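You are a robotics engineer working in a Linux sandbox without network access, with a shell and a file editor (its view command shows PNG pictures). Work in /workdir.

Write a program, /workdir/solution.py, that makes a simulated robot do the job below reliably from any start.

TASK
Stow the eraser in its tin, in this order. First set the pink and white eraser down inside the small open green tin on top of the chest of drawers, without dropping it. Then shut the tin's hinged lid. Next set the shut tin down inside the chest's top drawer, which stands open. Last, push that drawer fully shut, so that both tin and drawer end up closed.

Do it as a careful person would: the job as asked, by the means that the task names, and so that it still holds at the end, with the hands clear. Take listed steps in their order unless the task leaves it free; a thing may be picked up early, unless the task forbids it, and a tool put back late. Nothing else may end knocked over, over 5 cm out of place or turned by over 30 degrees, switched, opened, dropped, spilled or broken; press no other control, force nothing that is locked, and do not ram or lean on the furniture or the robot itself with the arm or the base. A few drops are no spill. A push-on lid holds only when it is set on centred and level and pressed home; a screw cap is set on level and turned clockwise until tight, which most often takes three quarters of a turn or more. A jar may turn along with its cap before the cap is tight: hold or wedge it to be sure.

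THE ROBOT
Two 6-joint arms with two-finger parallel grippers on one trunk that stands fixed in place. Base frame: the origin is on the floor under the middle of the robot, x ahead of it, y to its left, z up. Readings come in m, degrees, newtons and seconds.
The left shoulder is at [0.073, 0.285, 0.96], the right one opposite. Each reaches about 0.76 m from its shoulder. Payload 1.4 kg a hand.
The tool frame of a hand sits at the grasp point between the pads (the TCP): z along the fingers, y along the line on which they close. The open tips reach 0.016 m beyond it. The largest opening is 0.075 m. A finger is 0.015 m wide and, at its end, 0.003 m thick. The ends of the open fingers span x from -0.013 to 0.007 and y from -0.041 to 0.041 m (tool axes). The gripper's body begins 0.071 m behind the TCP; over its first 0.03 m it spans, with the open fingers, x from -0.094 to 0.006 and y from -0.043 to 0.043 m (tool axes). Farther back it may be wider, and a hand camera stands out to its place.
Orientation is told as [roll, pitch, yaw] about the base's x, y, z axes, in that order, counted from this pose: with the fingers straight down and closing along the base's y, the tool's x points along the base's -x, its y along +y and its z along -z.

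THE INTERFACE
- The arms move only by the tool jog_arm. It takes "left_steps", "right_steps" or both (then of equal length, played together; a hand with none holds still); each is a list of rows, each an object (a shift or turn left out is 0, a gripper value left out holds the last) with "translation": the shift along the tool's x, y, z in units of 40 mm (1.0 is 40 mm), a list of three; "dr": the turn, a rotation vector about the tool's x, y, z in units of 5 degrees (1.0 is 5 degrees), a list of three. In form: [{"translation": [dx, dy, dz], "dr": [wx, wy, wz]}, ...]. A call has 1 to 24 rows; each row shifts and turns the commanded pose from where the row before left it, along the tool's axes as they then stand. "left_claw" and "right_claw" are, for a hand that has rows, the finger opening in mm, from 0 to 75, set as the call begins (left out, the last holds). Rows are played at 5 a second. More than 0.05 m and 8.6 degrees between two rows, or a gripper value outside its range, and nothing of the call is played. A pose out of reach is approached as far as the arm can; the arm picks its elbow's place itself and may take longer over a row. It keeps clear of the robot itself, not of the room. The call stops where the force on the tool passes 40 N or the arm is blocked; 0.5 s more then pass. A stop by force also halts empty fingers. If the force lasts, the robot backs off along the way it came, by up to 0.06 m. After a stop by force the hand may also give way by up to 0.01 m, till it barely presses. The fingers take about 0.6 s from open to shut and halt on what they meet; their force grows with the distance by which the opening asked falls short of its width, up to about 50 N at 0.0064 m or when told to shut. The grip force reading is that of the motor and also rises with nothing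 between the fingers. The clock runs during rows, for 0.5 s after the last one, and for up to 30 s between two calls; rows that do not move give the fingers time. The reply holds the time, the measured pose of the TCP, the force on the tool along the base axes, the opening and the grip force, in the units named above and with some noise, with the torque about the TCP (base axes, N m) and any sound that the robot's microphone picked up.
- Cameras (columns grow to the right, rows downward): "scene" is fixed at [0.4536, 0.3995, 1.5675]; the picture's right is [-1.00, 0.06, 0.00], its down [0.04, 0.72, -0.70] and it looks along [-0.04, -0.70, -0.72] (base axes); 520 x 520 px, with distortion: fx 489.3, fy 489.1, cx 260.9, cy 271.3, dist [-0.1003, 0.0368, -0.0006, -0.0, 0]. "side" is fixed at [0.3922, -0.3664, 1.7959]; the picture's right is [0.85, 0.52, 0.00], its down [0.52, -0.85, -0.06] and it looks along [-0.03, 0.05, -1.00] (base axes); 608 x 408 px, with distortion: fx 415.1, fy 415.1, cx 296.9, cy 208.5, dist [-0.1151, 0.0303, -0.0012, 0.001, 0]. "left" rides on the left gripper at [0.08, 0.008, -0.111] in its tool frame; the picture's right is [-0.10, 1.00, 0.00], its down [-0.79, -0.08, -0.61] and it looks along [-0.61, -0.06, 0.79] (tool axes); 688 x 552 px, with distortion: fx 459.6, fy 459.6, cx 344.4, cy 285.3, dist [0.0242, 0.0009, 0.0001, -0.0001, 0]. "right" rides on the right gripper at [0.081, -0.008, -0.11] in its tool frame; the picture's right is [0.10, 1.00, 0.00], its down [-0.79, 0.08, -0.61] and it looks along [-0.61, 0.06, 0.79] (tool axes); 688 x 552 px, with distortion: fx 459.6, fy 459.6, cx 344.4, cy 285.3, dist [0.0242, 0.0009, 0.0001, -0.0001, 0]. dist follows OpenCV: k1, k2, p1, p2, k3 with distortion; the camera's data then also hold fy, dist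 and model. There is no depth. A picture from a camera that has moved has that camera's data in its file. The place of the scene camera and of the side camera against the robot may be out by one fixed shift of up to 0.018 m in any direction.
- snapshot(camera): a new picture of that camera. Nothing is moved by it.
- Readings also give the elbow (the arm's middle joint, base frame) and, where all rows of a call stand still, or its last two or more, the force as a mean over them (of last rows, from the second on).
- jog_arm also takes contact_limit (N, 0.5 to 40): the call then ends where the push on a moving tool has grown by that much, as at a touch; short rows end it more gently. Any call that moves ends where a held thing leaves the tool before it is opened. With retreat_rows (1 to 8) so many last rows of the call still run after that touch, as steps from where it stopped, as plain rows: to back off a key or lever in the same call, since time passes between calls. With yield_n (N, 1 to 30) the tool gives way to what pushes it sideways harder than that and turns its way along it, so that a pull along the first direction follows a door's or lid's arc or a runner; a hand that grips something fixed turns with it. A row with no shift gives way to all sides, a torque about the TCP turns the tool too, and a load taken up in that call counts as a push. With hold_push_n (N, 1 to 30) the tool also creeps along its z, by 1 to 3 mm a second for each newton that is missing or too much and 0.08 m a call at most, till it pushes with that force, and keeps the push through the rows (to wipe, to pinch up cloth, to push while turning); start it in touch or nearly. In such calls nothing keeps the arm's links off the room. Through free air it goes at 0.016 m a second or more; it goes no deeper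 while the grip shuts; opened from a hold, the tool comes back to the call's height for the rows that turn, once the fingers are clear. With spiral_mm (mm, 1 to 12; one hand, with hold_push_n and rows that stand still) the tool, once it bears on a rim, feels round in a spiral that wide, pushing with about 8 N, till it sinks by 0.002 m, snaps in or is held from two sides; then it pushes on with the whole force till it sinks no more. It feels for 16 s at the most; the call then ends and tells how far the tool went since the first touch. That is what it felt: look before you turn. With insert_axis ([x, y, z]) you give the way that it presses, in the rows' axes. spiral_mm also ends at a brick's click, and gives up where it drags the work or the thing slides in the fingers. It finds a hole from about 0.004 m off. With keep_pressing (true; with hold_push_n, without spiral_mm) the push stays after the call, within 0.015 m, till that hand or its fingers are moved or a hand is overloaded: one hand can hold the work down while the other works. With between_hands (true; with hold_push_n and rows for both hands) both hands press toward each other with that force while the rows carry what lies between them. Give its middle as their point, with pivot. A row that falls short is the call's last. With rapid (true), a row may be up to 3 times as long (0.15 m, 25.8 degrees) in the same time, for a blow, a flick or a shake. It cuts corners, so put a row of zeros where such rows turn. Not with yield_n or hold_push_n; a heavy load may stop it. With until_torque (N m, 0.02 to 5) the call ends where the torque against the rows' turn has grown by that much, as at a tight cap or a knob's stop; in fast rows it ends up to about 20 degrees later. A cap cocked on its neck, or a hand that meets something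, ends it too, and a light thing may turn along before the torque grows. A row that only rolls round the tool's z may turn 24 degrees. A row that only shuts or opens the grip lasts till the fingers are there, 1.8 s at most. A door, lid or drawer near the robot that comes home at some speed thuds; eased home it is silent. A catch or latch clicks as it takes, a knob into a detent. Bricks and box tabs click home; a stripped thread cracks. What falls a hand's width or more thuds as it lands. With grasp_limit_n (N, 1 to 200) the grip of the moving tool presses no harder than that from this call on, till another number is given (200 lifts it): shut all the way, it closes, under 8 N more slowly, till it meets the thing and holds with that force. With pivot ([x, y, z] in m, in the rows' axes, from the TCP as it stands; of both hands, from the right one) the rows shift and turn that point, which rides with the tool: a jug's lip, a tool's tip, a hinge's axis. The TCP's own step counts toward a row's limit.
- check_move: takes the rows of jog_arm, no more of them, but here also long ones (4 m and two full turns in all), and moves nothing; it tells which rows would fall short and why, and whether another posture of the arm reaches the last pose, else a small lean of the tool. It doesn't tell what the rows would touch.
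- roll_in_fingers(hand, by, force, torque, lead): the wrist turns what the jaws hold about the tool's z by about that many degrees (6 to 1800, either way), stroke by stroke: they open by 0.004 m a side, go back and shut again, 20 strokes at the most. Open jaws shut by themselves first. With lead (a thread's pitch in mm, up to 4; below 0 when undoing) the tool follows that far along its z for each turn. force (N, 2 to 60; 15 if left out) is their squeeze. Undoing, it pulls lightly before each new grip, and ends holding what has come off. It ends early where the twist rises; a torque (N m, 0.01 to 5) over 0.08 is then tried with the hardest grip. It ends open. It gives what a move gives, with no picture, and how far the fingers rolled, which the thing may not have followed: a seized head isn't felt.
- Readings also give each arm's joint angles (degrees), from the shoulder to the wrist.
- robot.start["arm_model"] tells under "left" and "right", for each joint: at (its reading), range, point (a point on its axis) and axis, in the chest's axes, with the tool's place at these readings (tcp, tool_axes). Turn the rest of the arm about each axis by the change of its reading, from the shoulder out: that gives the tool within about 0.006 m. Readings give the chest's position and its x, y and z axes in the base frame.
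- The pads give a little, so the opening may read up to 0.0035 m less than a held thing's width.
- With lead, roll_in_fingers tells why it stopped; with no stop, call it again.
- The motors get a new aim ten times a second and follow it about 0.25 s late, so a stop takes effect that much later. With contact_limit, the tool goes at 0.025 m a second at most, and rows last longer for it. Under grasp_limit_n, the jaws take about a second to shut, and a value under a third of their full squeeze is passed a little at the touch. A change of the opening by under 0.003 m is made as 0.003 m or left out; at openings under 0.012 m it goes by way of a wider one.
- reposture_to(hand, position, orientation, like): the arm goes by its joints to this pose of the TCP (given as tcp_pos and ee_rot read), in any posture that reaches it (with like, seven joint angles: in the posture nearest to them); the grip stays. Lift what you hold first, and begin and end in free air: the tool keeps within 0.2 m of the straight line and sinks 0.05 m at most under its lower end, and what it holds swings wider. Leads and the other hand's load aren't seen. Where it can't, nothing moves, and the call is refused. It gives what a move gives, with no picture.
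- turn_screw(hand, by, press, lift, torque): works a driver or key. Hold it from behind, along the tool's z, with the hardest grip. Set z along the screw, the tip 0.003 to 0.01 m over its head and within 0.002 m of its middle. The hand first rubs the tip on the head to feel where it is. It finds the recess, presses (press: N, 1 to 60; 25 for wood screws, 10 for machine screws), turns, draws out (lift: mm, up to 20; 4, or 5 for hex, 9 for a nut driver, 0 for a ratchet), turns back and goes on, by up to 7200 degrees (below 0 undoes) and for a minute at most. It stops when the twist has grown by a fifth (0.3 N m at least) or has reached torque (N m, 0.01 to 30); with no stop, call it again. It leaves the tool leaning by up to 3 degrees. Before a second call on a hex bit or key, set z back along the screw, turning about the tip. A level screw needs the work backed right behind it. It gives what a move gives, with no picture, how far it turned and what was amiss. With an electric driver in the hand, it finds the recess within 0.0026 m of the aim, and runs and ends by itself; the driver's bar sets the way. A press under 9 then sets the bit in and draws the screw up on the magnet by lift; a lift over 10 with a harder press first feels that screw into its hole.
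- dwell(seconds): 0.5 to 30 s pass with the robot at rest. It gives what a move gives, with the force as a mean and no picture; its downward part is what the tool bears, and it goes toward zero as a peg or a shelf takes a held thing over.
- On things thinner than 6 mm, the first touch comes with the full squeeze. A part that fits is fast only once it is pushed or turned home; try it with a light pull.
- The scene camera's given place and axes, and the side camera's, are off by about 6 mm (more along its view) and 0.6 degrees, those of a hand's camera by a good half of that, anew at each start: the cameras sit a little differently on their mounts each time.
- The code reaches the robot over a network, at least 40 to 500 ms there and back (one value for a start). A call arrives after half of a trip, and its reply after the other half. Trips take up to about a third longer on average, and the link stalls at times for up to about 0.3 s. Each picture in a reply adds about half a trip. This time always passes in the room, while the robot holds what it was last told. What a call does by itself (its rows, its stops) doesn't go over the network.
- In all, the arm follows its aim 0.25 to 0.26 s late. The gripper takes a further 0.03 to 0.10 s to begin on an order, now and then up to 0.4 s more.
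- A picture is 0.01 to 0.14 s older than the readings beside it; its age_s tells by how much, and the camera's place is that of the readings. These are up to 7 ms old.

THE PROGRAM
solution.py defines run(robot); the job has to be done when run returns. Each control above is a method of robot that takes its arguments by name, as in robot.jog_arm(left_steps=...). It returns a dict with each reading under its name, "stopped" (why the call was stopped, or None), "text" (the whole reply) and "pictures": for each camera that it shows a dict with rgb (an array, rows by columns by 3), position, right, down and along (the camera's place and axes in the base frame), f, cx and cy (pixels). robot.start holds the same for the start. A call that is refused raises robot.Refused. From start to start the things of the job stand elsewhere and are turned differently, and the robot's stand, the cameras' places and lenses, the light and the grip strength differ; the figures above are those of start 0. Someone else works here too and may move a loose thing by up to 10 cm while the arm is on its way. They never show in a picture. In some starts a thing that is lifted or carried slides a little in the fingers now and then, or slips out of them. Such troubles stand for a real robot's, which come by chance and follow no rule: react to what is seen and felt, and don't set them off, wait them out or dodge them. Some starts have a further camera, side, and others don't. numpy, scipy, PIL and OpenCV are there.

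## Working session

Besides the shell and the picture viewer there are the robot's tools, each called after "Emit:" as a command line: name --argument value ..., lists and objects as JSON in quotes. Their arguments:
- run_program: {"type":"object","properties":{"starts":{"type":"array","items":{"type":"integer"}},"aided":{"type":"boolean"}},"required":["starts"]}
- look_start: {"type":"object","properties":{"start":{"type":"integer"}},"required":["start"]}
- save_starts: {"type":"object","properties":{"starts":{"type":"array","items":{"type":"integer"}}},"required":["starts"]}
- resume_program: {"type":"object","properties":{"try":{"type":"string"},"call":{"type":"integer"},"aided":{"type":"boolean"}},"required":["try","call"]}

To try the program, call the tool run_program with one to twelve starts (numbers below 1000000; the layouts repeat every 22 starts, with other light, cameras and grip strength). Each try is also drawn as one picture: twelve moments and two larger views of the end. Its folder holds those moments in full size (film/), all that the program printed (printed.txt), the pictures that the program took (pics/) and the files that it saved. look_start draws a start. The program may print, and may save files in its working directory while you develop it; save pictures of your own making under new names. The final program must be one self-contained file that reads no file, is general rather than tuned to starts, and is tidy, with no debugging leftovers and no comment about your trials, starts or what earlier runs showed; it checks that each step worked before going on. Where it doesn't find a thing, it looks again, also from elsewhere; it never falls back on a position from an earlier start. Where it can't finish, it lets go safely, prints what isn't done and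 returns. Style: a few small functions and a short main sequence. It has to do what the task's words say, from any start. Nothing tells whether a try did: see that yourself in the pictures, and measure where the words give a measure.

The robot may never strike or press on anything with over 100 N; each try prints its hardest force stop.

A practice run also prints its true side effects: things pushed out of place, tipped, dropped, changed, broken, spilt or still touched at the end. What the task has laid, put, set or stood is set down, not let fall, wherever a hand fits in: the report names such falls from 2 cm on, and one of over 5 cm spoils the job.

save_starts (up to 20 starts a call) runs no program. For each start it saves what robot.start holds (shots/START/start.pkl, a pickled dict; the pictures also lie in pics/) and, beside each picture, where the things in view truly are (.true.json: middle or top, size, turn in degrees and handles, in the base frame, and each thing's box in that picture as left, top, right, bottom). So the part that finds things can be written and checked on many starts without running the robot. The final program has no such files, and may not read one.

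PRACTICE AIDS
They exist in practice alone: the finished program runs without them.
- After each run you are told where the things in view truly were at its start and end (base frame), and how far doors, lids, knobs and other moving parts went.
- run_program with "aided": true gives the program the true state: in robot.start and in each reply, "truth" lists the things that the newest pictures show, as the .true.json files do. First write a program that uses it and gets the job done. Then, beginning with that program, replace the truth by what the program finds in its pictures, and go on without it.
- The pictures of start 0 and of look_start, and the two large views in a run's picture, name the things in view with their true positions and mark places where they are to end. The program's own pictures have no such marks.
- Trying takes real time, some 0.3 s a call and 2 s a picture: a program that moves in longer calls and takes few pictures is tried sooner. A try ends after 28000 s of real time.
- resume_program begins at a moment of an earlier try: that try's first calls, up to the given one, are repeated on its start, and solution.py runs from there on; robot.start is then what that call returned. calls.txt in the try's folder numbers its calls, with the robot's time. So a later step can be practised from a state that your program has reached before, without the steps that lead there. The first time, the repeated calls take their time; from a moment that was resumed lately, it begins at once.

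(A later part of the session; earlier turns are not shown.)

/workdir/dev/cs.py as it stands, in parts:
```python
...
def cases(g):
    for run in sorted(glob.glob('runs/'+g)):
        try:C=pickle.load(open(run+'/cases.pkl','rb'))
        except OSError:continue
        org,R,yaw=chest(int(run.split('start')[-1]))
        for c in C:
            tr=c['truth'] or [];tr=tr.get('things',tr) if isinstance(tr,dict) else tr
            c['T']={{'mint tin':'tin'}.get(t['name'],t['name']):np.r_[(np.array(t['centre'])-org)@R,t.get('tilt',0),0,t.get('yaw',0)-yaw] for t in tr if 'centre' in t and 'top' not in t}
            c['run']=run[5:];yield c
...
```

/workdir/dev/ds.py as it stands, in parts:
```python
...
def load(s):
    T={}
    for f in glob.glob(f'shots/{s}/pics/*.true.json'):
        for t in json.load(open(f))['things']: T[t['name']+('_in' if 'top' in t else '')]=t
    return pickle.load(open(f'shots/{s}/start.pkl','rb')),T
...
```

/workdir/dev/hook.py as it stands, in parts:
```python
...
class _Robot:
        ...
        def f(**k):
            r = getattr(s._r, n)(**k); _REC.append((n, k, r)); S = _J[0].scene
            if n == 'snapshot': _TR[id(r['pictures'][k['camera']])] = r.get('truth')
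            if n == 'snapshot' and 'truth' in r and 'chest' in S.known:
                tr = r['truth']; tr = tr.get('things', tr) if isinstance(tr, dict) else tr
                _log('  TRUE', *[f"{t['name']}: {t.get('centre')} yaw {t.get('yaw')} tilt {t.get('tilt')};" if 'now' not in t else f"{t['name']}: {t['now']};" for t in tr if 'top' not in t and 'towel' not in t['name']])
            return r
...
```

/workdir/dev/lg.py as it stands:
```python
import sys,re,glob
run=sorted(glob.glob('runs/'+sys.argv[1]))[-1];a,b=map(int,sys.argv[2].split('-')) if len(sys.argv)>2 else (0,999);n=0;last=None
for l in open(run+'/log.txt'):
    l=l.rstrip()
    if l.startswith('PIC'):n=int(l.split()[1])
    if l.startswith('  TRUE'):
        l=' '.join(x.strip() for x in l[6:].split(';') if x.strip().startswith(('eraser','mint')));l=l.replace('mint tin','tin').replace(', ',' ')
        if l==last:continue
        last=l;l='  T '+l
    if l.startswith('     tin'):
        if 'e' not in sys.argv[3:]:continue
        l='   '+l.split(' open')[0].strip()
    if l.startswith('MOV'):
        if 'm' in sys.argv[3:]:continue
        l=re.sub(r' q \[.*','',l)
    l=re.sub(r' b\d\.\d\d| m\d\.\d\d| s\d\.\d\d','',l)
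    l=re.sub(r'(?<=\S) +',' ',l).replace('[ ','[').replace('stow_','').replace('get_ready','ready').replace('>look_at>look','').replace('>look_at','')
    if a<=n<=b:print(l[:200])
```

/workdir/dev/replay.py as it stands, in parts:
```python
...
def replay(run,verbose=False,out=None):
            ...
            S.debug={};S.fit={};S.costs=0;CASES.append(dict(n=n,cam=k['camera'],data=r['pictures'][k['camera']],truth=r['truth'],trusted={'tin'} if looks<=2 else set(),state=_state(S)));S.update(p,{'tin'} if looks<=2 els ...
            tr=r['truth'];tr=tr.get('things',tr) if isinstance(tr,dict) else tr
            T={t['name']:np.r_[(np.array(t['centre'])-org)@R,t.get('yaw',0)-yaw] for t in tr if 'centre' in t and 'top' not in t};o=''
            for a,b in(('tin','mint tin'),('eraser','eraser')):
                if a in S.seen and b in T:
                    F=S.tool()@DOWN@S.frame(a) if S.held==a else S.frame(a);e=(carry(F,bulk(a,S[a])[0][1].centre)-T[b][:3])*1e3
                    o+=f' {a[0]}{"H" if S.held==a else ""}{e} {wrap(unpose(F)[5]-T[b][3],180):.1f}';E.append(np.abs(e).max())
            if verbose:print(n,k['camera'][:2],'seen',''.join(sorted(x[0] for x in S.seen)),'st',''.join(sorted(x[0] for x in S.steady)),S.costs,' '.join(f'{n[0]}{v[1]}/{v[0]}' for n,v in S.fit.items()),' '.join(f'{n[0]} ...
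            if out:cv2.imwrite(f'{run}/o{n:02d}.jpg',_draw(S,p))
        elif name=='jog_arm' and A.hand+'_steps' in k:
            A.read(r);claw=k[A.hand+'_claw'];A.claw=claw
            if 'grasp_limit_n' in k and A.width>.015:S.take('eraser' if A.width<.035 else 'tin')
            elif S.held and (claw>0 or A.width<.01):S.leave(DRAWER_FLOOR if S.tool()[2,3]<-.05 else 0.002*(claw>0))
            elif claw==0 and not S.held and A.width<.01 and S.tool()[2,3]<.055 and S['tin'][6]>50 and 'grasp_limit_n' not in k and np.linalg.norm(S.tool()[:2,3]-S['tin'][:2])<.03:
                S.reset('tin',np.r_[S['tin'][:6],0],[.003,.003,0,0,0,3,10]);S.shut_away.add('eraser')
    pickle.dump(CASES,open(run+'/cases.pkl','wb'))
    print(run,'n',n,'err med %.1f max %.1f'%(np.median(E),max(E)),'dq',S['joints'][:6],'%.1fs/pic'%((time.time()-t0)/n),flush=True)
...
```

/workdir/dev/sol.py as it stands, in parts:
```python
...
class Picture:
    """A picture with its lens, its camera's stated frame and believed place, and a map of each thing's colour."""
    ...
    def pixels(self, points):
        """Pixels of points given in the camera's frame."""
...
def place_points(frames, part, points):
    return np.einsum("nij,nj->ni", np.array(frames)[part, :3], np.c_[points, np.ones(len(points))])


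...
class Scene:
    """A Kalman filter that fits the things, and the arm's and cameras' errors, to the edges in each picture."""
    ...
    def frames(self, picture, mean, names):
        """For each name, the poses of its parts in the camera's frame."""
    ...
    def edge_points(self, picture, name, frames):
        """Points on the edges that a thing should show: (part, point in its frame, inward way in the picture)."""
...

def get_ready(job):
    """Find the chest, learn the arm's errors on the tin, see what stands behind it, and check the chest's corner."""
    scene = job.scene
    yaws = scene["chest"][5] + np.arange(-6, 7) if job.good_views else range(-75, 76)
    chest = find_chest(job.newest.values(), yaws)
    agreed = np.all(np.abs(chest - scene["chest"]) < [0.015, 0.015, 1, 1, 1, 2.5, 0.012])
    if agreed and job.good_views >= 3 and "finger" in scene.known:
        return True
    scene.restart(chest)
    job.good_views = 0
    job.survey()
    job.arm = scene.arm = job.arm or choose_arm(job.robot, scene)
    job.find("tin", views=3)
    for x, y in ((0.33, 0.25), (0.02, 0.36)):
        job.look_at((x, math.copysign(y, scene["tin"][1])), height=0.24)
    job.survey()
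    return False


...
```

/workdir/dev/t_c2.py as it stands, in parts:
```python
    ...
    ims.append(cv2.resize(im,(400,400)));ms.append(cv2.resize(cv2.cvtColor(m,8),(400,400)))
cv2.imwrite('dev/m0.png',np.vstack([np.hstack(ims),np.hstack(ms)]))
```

View /workdir/runs/030_start250/film.png

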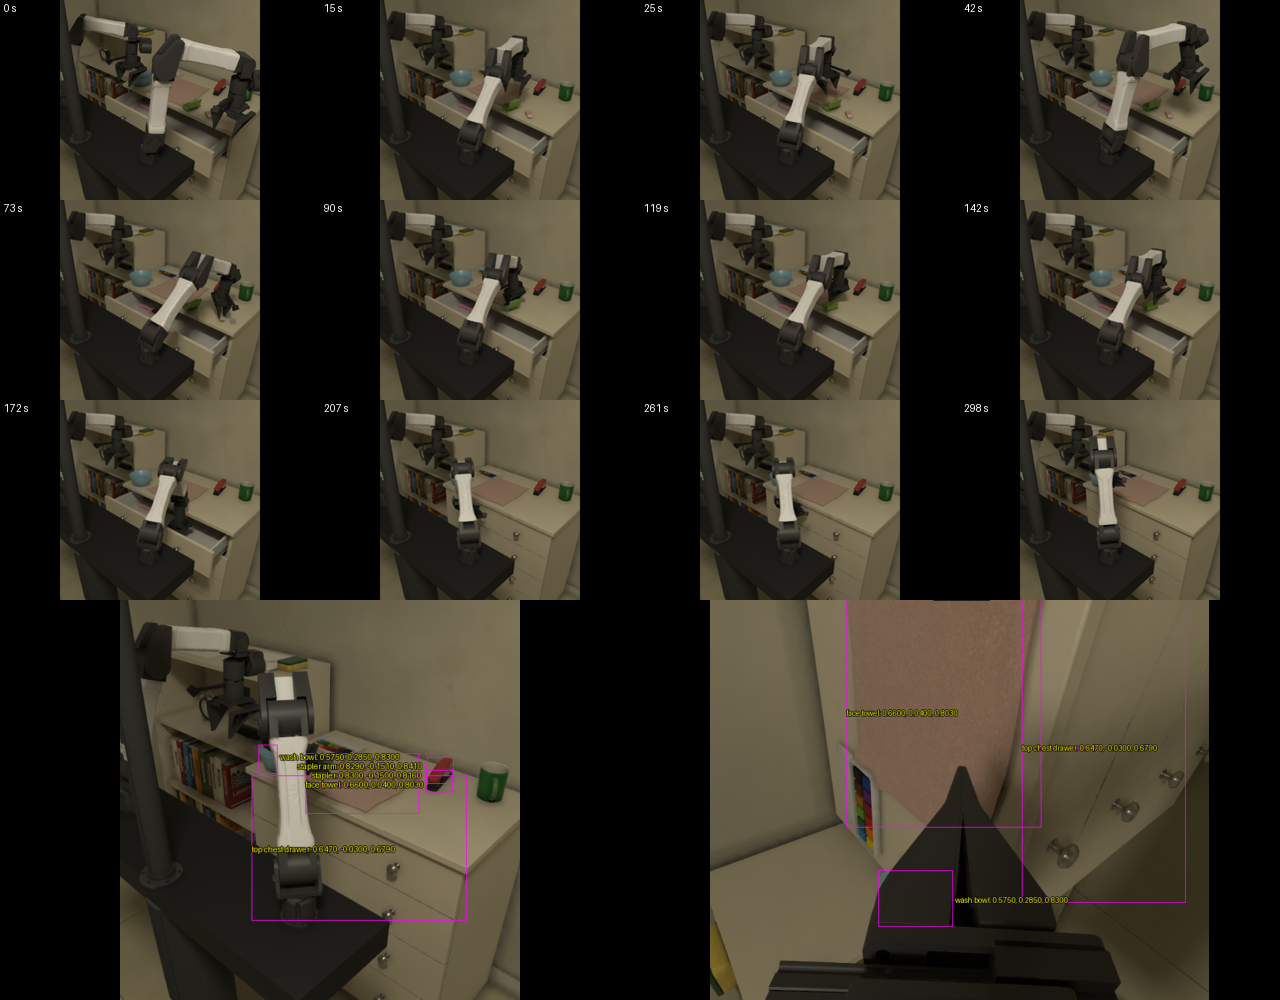

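```bash
cd /workdir; grep -E "^(PIC|CHEST|     tin)" runs/031_start250/log.txt | sed 's/     tin.*open/   open/' | paste -sd' ' | sed 's/PIC /\n/g' | grep -v "scene.*survey.*steady c \|^$" | sed 's/  */ /g; s/>look_at>look//; s/get_ready/ready/; s/stow_//' | cut -c1-210 | awk 'NR<5 || /right/'; grep -A12 "GRIP shut_drawer" runs/031_start250/log.txt | cut -c1-150
```

```text
CHEST ['scene', 'side'] [495.0 -40.0 800.0|0.0 0.0 0.0|170.0] diff [495.0 -40.0 800.0|0.0 0.0 0.0|170.0] 3.8s 
2 side ready>survey 0.4s seen cet steady ce 13 e19/19 t38/43 c123/124 open 0.1710 dq [0. 0. 0. 0. 0. 0.] mt [0. 0. 0.] vw [-0. -0. -0.] 
3 scene ready>find>survey 0.6s seen cet steady cet 5 e14/16 t35/36 c111/137 open 0.1710 dq [0. 0. 0. 0. 0. 0.] mt [0. 0. 0.] vw [ 0. -0. 0.] 
4 side ready>find>survey 0.1s seen c steady c 9 c113/144 open 0.1708 dq [0. 0. 0. 0. 0. 0.] mt [0. 0. 0.] vw [0.4 0.1 0.1] 
5 right ready>find 0.4s seen cet steady cet 10 f104/119 e81/81 t123/131 c33/34 open 0.1713 dq [-1.3 0.2 -0. 1.5 1.4 2.9] mt [-0.7 -0.2 1.2] vw [-0.1 0. -0.1] 
10 right ready>find 0.3s seen ct steady ct 12 t106/125 c40/54 open 0.1710 dq [-0.5 -0.2 0.8 2. 0.8 3.6] mt [-1.2 -0.4 1.2] vw [ 0.6 0.3 -0.1] 
11 right ready>find 0.3s seen cet steady cet 8 e22/26 t183/197 c36/38 open 0.1709 dq [-0. -0.2 0.7 1.6 0.9 3.9] mt [-1.5 -0.3 1.2] vw [0.5 1. 0.3] 
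12 right ready 0.2s seen c steady c 5 c37/40 open 0.1710 dq [ 1.3 -0.4 1.1 1.5 0.9 5.1] mt [-1.5 -0.4 1.2] vw [0.1 0.6 0.2] 
13 right ready 0.3s seen cet steady cet 17 e51/52 t63/64 c66/78 open 0.1711 dq [ 0.7 -0.3 0.8 1.4 0.2 4.3] mt [-1.6 -0.4 1.2] vw [-0.2 0.5 -0.3] 
15 side ready>survey 0.2s seen cet steady cet 4 e20/20 t44/45 c157/160 open 0.1712 dq [ 0.7 -0.3 0.9 1.4 0.2 4.3] mt [-1.6 -0.4 1.2] vw [ 0.1 0.1 -0.1] CHEST ['scene', 'side', 'right'] [480.0 -20.0 800.0|0.0 0.
16 right eraser>pick_up>look 0.3s seen cet steady cet 14 e81/83 t84/87 c68/73 open 0.1711 dq [ 0.4 -0.8 1.5 1. 0.2 4.2] mt [-1.5 -0.1 1.1] vw [ 1.2 -0.8 -0.9] 
17 right eraser>pick_up>look 0.3s seen cet steady cet 6 e81/84 t51/52 c52/55 open 0.1711 dq [ 0.2 -0.9 1.7 0.9 0.2 4.2] mt [-1.5 -0. 1.1] vw [ 0.6 -0.5 -0.5] 
18 right eraser>pick_up>look 0.3s seen cet steady cet 3 t43/43 e35/35 c43/43 open 0.1711 dq [ 0.2 -0.8 1.6 1. 0.2 4.1] mt [-1.5 -0. 1.1] vw [ 0.3 -0.2 0.4] 
19 right eraser>set_down>look 0.3s seen cet steady cet 10 t168/180 e31/33 c53/53 open 0.1710 dq [ 0.2 -0.4 1.2 1.1 0. 4.1] mt [-1.4 0.1 1. ] vw [0.4 0.7 0.4] 
20 right eraser>set_down>look 0.5s seen cet steady cet 8 t153/165 e31/32 c50/50 open 0.1710 dq [ 0.3 -0.3 0.9 1.3 -0. 4.1] mt [-1.3 0.2 1. ] vw [ 0.3 1.2 -0.7] 
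21 right eraser>set_down>look 0.8s seen cet steady cet 11 e80/81 t148/156 c50/50 open 0.1710 dq [ 0.3 -0.2 0.9 1.3 -0. 4. ] mt [-1.3 0.2 1. ] vw [ 0.3 -0.7 0.4] 
22 right shut_lid>look 0.6s seen cet steady cet 6 e93/93 t123/148 c40/40 open 0.1710 dq [ 0.2 -0.2 0.9 1.2 0.1 4. ] mt [-1.5 0.2 1. ] vw [-0.5 0.1 0.5] 
23 right shut_lid>find 0.2s seen ct steady ct 5 t98/107 c25/25 open 0.1710 dq [ 0.2 -0.2 1. 1.2 0.1 4.1] mt [-1.5 0.2 1. ] vw [ 0.3 -0.4 -0.1] 
24 right shut_lid>find 0.3s seen ct steady ct 4 t93/103 c60/60 open 0.1708 dq [ 0.2 -0.3 1. 1.2 0.1 4.1] mt [-1.5 0.2 1. ] vw [ 0.3 -0.3 -0.4] 
25 right tin>pick_up>look 0.4s seen ct steady ct 5 t79/95 c18/18 open 0.1707 dq [ 0.3 -0.2 1. 1.3 0.1 4.1] mt [-1.5 0.2 1. ] vw [ 0.9 0.5 -0.1] 
26 right tin>pick_up>look 0.2s seen ct steady ct 4 t81/97 c28/28 open 0.1707 dq [ 0.3 -0.2 1. 1.3 0.1 4. ] mt [-1.5 0.2 1. ] vw [ 0.4 0. -0.3] 
27 right tin>pick_up>look 0.2s seen ct steady ct 7 t57/64 c24/24 open 0.1707 dq [ 0.3 -0.3 1. 1.3 0.1 4. ] mt [-1.5 0.2 1.1] vw [-0.3 0.1 -0.1] 
28 right tin>set_down>look 0.3s seen ct steady ct 23 t39/49 c17/18 open 0.1703 dq [ 0.5 -0.9 2.3 1. -0.1 4.1] mt [-1.3 0.3 1.1] vw [-0.1 -2. -0.7] 
29 right tin>set_down>look 0.2s seen ct steady ct 20 t38/53 c11/14 open 0.1701 dq [ 0.6 -1.2 2.7 0.9 -0.1 4.1] mt [-1.2 0.3 1.1] vw [-0.1 -1.5 -1. ] 
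30 right tin>set_down>look 0.5s seen t steady 9 t80/90 c6/11 open 0.1700 dq [ 0.6 -1.3 2.8 0.9 -0.2 4.1] mt [-1.2 0.4 1.1] vw [ 0.1 -1. -1.2]
GRIP shut_drawer 0.0 w 0.0
MOV shut_drawer t192 ok at [-187.     1.7  -52.4] [-20.5  -0.2  90.3] err [3.  1.7 2.3] F [ 0.6 -0.4  2.8] w 0.0 q [ 61.  40. 110.  17.  18. -34.] b [
   TEXT heard: click
MOV shut_drawer t200 ok at [ -8.2  -2.1 -60.2] [-49.   -0.1  90.1] err [-2.4 -1.9 -2.4] F [-3.6 -3.1  2.5] w 0.0 q [ 48.  56. 100. -16.  34. -58.] b [
MOV shut_drawer>press t202 ok at [ -7.7  -2.6 -59.7] [-48.8   1.   89.9] err [-7.1 -2.2 -2. ] F [-7.7 -4.3  4.5] w 0.0 q [ 48.  56.  99. -15.  35. -58
MOV shut_drawer t204 ok at [-50.3  -4.8 -62.3] [-48.3   1.7  89.8] err [-2.5 -2.1 -2.8] F [ 1.9  2.3 -2.9] w 0.0 q [ 52.  53. 107. -15.  38. -53.] b [
MOV shut_drawer>rise t207 ok at [-48.7  -5.3  50.6] [-48.6   1.4  89.8] err [ 1.6 -0.5  0.7] F [-2.1 -3.2 -2.1] w 0.0 q [ 52.  35. 106.   3.  38. -54.
MOV shut_drawer t210 ok at [-33.9   2.4 -54.4] [-50.3  -0.2  89.8] err [-1.1  2.5  3.6] F [-2.6 -1.5  3.5] w 0.0 q [ 51.  54. 105. -17.  37. -55.] b [
MOV shut_drawer t212 ok at [ -8.1  -1.6 -58.2] [-49.6   0.7  89.9] err [-2.5 -1.4 -0.4] F [-5.4 -3.8  3.3] w 0.0 q [ 48.  56. 100. -16.  36. -58.] b [
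MOV shut_drawer>press t214 ok at [ -7.6  -1.9 -58.4] [-49.3   1.6  90.3] err [-7.1 -1.5 -0.7] F [-8.7 -3.   6.5] w 0.0 q [ 48.  56.  99. -15.  36. -59
MOV shut_drawer t216 ok at [-47.6  -3.4 -63.8] [-48.8   2.2  90.6] err [ 0.1 -1.4 -5.5] F [ 2.6  2.9 -2.7] w 0.0 q [ 52.  54. 106. -17.  38. -55.] b [
MOV shut_drawer>rise t220 ok at [-48.   -5.1  49.3] [-48.9   1.8  90.4] err [-0.4 -1.8 -0.6] F [ 1.1 -0.1 -2.7] w 0.0 q [ 52.  35. 107.   2.  38. -55.
MOV shut_drawer t222 ok at [-32.6  -0.4 -54.4] [-50.    0.3  89.8] err [ 0.1 -0.4  3.6] F [-2.8 -2.   2.6] w 0.0 q [ 51.  54. 105. -17.  37. -55.] b [
```

```bash
cd /workdir; grep CHEST runs/031_start250/log.txt; python dev/lg.py 031_start250 27-30 e 2>/dev/null | head -16 | cut -c1-150; cat > dev/ov2.py <<'EOF'
import sys,pickle,glob; sys.path.insert(0,'dev')
from sol import *
import types
run=sorted(glob.glob('runs/'+sys.argv[1]))[-1];C=pickle.load(open(run+'/cases.pkl','rb'));ims=[]
for n in map(int,sys.argv[2:]):
    c=C[n-1];S=Scene();st=c['state'];S.mean=c['after'];S.held=st['held'];S.arm=types.SimpleNamespace(**st['arm']) if st['arm'] else None
    p=Picture(c['cam'],c['data']);im=cv2.imread(f'{run}/o{n:02d}.jpg');F=S.frames(p,S.mean,['chest'])['chest']
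    part,pts,_=S.edge_points(p,'chest',F);L=place_points(F,part,pts)
    for b in p.pixels(L[L[:,2]>.05]):cv2.circle(im,tuple(np.int32(b*8)),10,(0,255,0),-1,cv2.LINE_AA,3)
    im=cv2.resize(im,(int(im.shape[1]*480/im.shape[0]),480));cv2.putText(im,str(n),(5,20),0,.7,(0,255,255),2);ims.append(im)
cv2.imwrite('dev/m0.png',np.hstack(ims))
EOF
python dev/ov2.py 031_start250 28 29 30
```

```text
CHEST ['scene', 'side'] [495.0 -40.0 800.0|0.0 0.0 0.0|170.0] diff [495.0 -40.0 800.0|0.0 0.0 0.0|170.0] 3.8s
CHEST ['scene', 'side', 'right'] [480.0 -20.0 800.0|0.0 0.0 -0.0|170.0] diff [0.5 2.0 0.0|0.0 0.0 0.0|-1.2] 0.8s
PIC 27 right tin>pick_up>look 0.2s seen ct steady ct 7 t57/64 c24/24
   tin [1.8 -0.0 -28.9|0.5 -5.8 179.9|-0.0] er [46.1 -118.8 3.3|0.0 0.0 -14.2|0.0]
MOV tin>set_down t156 ok at [-68.2 -97.4 46.1] [0. -5.8 -89.8] err [-3.6 -2. -5.6] F [4.3 1.2 -1.3] w 49.7
  T eraser: [0.42 -0.13 0.828] yaw -87.0 tilt 1 tin lid: 0.0 tin: [0.423 -0.129 0.831] yaw 90.0 tilt 1
PIC 28 right tin>set_down>look 0.3s seen ct steady ct 23 t39/49 c17/18
   tin [2.1 -0.2 -29.2|0.8 -5.7 179.4|-0.0] er [46.1 -119.1 3.3|0.0 0.0 -14.2|0.0]
MOV tin>set_down t159 ok at [-67.5 -95.9 23. ] [0.6 -5.8 -89.6] err [-3.1 -0.8 1.1] F [0.5 -0.9 0.8] w 49.7
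  T eraser: [0.425 -0.127 0.807] yaw -87.0 tilt 1 tin lid: 0.0 tin: [0.428 -0.126 0.81] yaw 90.0 tilt 1
PIC 29 right tin>set_down>look 0.2s seen ct steady ct 20 t38/53 c11/14
   tin [2.3 -0.3 -29.5|0.8 -5.6 179.2|-0.0] er [46.0 -119.1 3.3|0.0 0.0 -14.2|0.0]
MOV tin>set_down t164 ok at [-65.9 -94.6 -91.8] [0.7 -6.1 -89.5] err [-1.7 0.3 1.1] F [-4.1 -1.7 1.4] w 49.7
MOV tin>set_down t166 ok at [-64.4 -93.7 -117.5] [0.7 -5.8 -89.1] err [-0.2 1.1 2.4] F [-3.2 -1.8 3.3] w 49.7
GRIP tin>set_down>release 57.7 w 57.7
MOV tin>set_down t171 ok at [-63. -91.6 -81.9] [1.2 -4.8 -89. ] err [1.2 3.1 1.1] F [1.8 0.9 -0.5] w 57.7
MOV tin>set_down>rise t174 ok at [-63.3 -93.2 16.5] [0.8 -5. -89.2] err [-0.3 -1.5 -3.6] F [0.3 0. -2.4] w 57.7
  T eraser: [0.431 -0.124 0.663] yaw -86.0 tilt 0 tin lid: -0.0 tin: [0.434 -0.122 0.666] yaw 91.0 tilt 0
```

View /workdir/dev/m0.png

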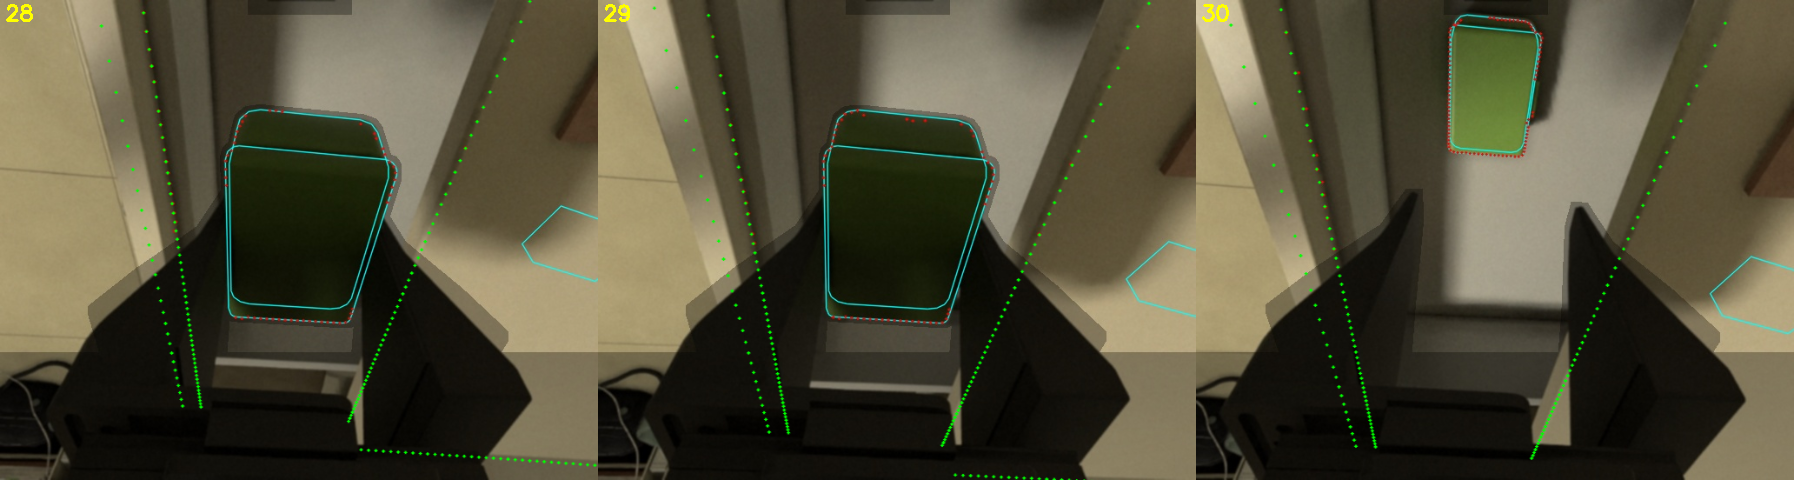

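```bash
cd /workdir; for f in runs/0{19,22,24,28,29,31}_start*/log.txt; do awk '/GRIP shut_drawer/{p=1} p&&/heard/{printf "%s ", $3} p&&/MOV shut_drawer>press/{l=$0} END{if(p){printf "|"}}' $f; done; echo; for f in runs/0{19,22,24,28,29,31}_start*/log.txt; do awk '/GRIP shut_drawer/{exit} /heard/{printf "%s ", $3}' $f; done; echo; python - <<'EOF'
import cv2,glob,numpy as np
fs=sorted(glob.glob('runs/030_start246/pics/*right.png'));print([f[-13:-10] for f in fs])
EOF
python dev/lg.py 031_start246 0-99 m 2>/dev/null | grep -E "set_down" | grep "eraser>" | cut -c1-130
```

```text
click |click |click |click |click |click |click |click |click |click |click |click |click |click |click |click |click |click |click |click |click |click |click |click |click |click |click |click |click |click |click |click |click |click |click |click |
thud thud thud thud thud thud thud thud thud thud thud thud thud thud thud thud thud thud thud thud thud thud thud thud thud thud thud thud thud thud thud thud thud thud thud thud 
['000', '006', '009', '012', '016', '019', '022', '027', '029', '032', '038', '040', '047', '049', '055', '058', '064', '067', '069', '076', '082', '093', '096', '100', '102', '108', '111', '113', '120']
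PIC 25 right eraser>set_down>look 0.3s seen cet steady cet 6 t108/129 e32/33 c14/16
PIC 26 right eraser>set_down>look 0.3s seen et steady et 16 t111/130 e33/33 c0/0
GRIP eraser>set_down>release 26.5 w 26.0
PIC 27 right eraser>set_down>look 0.4s seen et steady et 7 e81/81 t121/148 c0/0
```

```bash
cd /workdir; python - <<'EOF'
import cv2,glob,numpy as np
ims=[]
for n in ('047','049','055','058','064','067','069','076'):
    im=cv2.imread(f'runs/030_start246/pics/{n}_right.png'); im=cv2.resize(np.clip(im*1.5,0,255).astype(np.uint8)[:430],None,fx=.55,fy=.55,interpolation=cv2.INTER_AREA)
    cv2.putText(im,n,(5,20),0,.7,(0,255,255),2); ims.append(im)
cv2.imwrite('dev/m0.png',np.vstack([np.hstack(ims[:4]),np.hstack(ims[4:])]))
EOF
```

```text
(no output)
```

View /workdir/dev/m0.png

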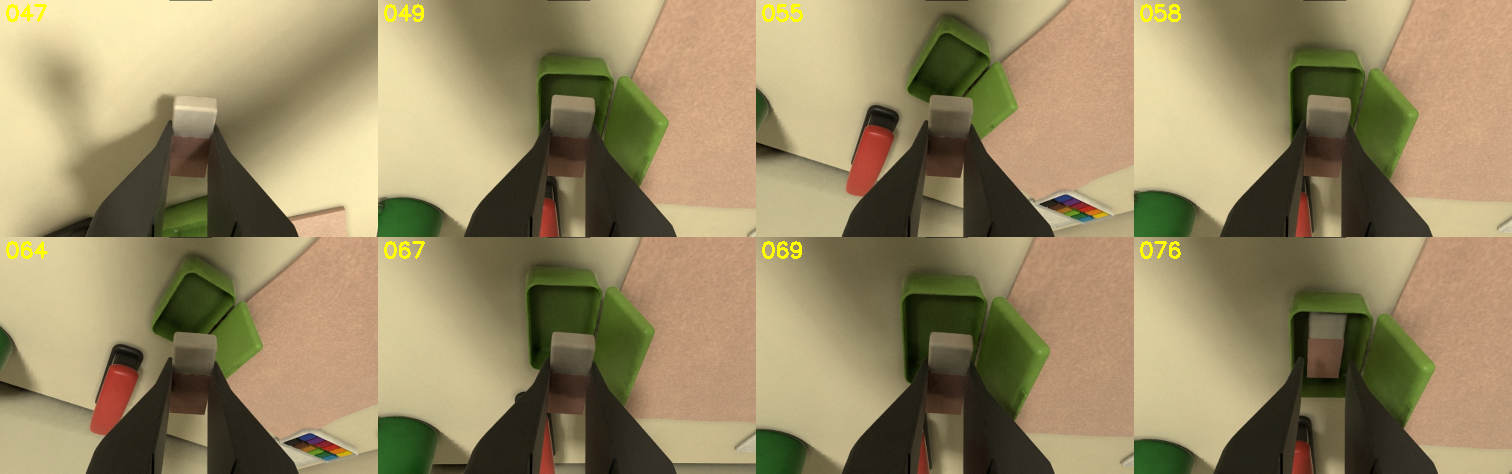

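```bash
cd /workdir; ls src; wc -l src/*.py; cat src/f_*.py
```

```text
a_geom.py
b_vision.py
c_match.py
d_scene.py
e_arm.py
f_plans.py
g_job.py
  185 src/a_geom.py
  124 src/b_vision.py
  124 src/c_match.py
  265 src/d_scene.py
  188 src/e_arm.py
  154 src/f_plans.py
  334 src/g_job.py
 1374 total


# ---------------------------------------------------------------- where to grip, set down and push

# For each thing: its body, how far above its underside the fingertips take it, and how much wider they open to let go.
BODY = {"eraser": ERASER, "tin": TIN}
TIP_HEIGHT = {"eraser": 0.004, "tin": 0.008}
PLAY = {"eraser": 0.0025, "tin": 0.007}
DETOUR = 100


def floor_under(point):
    return 0 if point[0] > 0 else DRAWER_FLOOR


def span(name, in_hand):
    """The size of a thing between the fingers, given its pose in the tool frame."""
    return 2 * BODY[name].half[np.abs(in_hand[1, :3]).argmax()]


def resting(name, in_hand, frame):
    """The tool holding a thing at a frame, lifted till neither the thing nor a fingertip is lower than that frame."""
    tool = frame @ inv(in_hand)
    tips = fingertips(span(name, in_hand) + PLAY[name]) + [0, 0, 0.001]
    points = np.vstack([carry(in_hand, BODY[name].points), tips])
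    return up(tool, frame[2, 3] - carry(tool, points)[:, 2].min())


def place_in_tin(scene, name, in_hand):
    """The best pose of the tool for setting a thing down in the tin: (cost, pose or None)."""
    def path_of(yaw, pitch, roll, aside):
        floor = scene.frame("tin") @ pose(0, -aside, TIN_FLOOR, yaw=yaw)
        tool = resting(name, in_hand, floor @ pose(roll=roll, pitch=pitch))
        return [tool, up(tool, 0.035)]

    options = [(2 * abs(pitch) + abs(roll) + 500 * aside, yaw, pitch, roll, aside) for yaw in (0, 180)
               for pitch in range(-15, 16, 5) for roll in range(-24, 25, 4) for aside in (0, 0.003)]
    return Planner(scene, span(name, in_hand) + PLAY[name] + 0.0015).choose(options, path_of, 0.002)


def place_in_drawer(scene, name, in_hand):
    """The same for the middle of the gap between the drawer's front wall and the chest's top."""
    def path_of(y, yaw, pitch, roll):
        tool = resting(name, in_hand, pose(gap, y, DRAWER_FLOOR, yaw=yaw) @ pose(roll=roll, pitch=pitch))
        return [up(tool, height) for height in (0, 0.03, 0.06, 0.11, 0.16)]

    gap = (DRAWER_WALLS[0].high[0] - scene["chest"][6]) / 2
    options = [(20 * abs(y + 0.12) + 2 * abs(pitch) + 2 * abs(roll), y, yaw, pitch, roll)
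               for y in np.arange(-0.25, 0.01, 0.05) for yaw in (90, -90)
               for pitch in range(-12, 13, 4) for roll in range(-8, 9, 4)]
    return Planner(scene, span(name, in_hand) + PLAY[name], without=name).choose(options, path_of, 0.004)


def place_on_top(scene, name, in_hand):
    """The same for a free spot on the chest's top where the thing is easy to pick up again."""
    def path_of(x, y, yaw):
        tool = resting(name, in_hand, pose(x, y, yaw=yaw))
        return [tool, up(tool, 0.03)]

    planner, options = Planner(scene, span(name, in_hand) + PLAY[name]), []
    others = [scene[other][:2] for other in scene.known & set(SHAPES) - scene.shut_away - {name}]
    for x, y, yaw in itertools.product(np.arange(0.05, 0.3, 0.03), np.arange(-0.35, -0.1, 0.03), range(0, 360, 20)):
        if all(math.dist(other, (x, y)) > 0.105 for other in others):
            far = max(math.dist(planner.shoulder[:2], (x, y)) - 0.42, 0)
            askew = abs(wrap(yaw - planner.bearing(np.array([x, y])), 180))
            options.append((200 * far + askew / 6 + 50 * math.dist(planner.tool[:2, 3], (x, y)), x, y, yaw))
    return planner.choose(options, path_of, 0.002)


def grip_on(name, yaw, pitch, roll):
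    """The tool across a thing, in that thing's frame: the pads a little behind its middle, and lower if rolled."""
    turn = pose(yaw=yaw) @ pose(roll=roll) @ pose(pitch=pitch) @ DOWN
    width = open_width(name, inv(turn))
    height = max(TIP_HEIGHT[name] - 0.4 * width * abs(turn[2, 1]), 0)
    x, y, _ = carry(turn, (-0.006, 0, FINGER_TIP - 0.006))
    return pose(-x, -y, height - carry(turn, fingertips(width))[:, 2].min()) @ turn


def open_width(name, in_hand):
    return min(span(name, in_hand) + 0.022, 0.075)


def plan_grip(scene, name, place):
    """The best grip from which a thing can be set down in its place; else one for fetching it nearer first."""
    def path_of(*angles):
        tool = scene.frame(name) @ grip_on(name, *angles)
        return [tool, up(tool, 0.03)]

    def choose(options, yaw):
        return Planner(scene, open_width(name, pose(yaw=yaw))).choose(options, path_of, 0.003)

    plans = [(math.inf, None)]
    for pitch in sorted(range(-45, 46, 5), key=abs):
        cost, tool = choose([(abs(pitch) / 3 + 1.5 * abs(roll), yaw, pitch, roll)
                             for yaw in (0, 180) for roll in range(-16, 17, 4)], 0)
        if cost < min(plan[0] for plan in plans):
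            plans.append((cost + place(scene, name, inv(tool) @ scene.frame(name))[0], tool))
    if min(plan[0] for plan in plans) > DETOUR:
        for side, most in ((0, 18), (90, 6)) if name == "eraser" else ((0, 24),):
            plans.append(choose([(DETOUR + abs(pitch) / 6 + abs(roll) + abs(skew), side + yaw + skew, pitch, roll)
                                 for yaw in (0, 180) for skew in range(-20, 21, 10)
                                 for pitch in range(-60, 61, 6) for roll in range(-most, most + 1, 6)], side))
    return min(plans, key=lambda plan: plan[0])


def lid_path(scene, tool):
    """Poses of the shut fingers, turned like this tool: from behind the lid, round the hinge and onto the shut lid."""
    turn = pose(*-tool[:3, 3]) @ tool
    arc = np.radians(np.linspace(60, 168, 10))
    tips = [(0, 0.036, 0.034)] + [(0, 0.04 * math.cos(angle), 0.04 * math.sin(angle)) for angle in arc]
    return [pose(*tip) @ turn @ pose(z=-FINGER_TIP) for tip in carry(scene.frame("tin") @ HINGE, tips)]


def plan_lid(scene):
    """The best pose of the shut fingers behind the open lid."""
    def path_of(yaw, lean):
        path = lid_path(scene, planner.leaned(scene.frame("tin") @ pose(yaw=yaw) @ DOWN, lean))
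        q = planner.joints(path[0], 0)
        return path + [up(path[0], 0.03)] if q is not None and planner.room([q]) > 0.003 else [pose(z=-9)]

    planner = Planner(scene, 0)
    options = [(lean + abs(wrap(yaw, 180)) / 6, yaw, lean) for yaw in range(0, 360, 15) for lean in range(0, 61, 5)]
    return Planner(scene, 0, without="tin").choose(options, path_of, 0.003)


def drawer_face(opening):
    return DRAWER_FRONT.low[0] - opening


def pushing(opening, y, spin, tilt):
    """The tool with its shut fingertips against the drawer's front, when the drawer stands this far open."""
    turn = pose(pitch=-tilt) @ pose(yaw=spin) @ DOWN
    tips = carry(turn, fingertips(0))
    return pose(drawer_face(opening) - tips[:, 0].max(), y, -0.07 - tips[:, 2].min()) @ turn


def plan_push(scene):
    """Poses from a little before the drawer's front to where it is shut, each leaning about 50 degrees if it may."""
    def path_of(opening, *details):
        return [pushing(opening - ahead, *details) for ahead in (0, 0.001)]

    openings = np.linspace(scene["chest"][6] + 0.025, 0, 6)
    planners = [Planner(scene, 0, opening=opening - 0.007) for opening in openings]
    best = (math.inf, None)
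    for y, spin in itertools.product((0, -0.06, 0.06, -0.12, 0.12), range(0, 360, 30)):
        cost, path = 150 * abs(y), []
        for opening, planner in zip(openings, planners):
            if cost < best[0]:
                options = [(abs(tilt - 50) / 5, opening, y, spin, tilt) for tilt in range(10, 81, 10)]
                extra, tool = planner.choose(options, path_of, 0.004)
                cost, path = cost + extra, path + [tool]
        if cost < best[0]:
            best = cost, path
    return best
```

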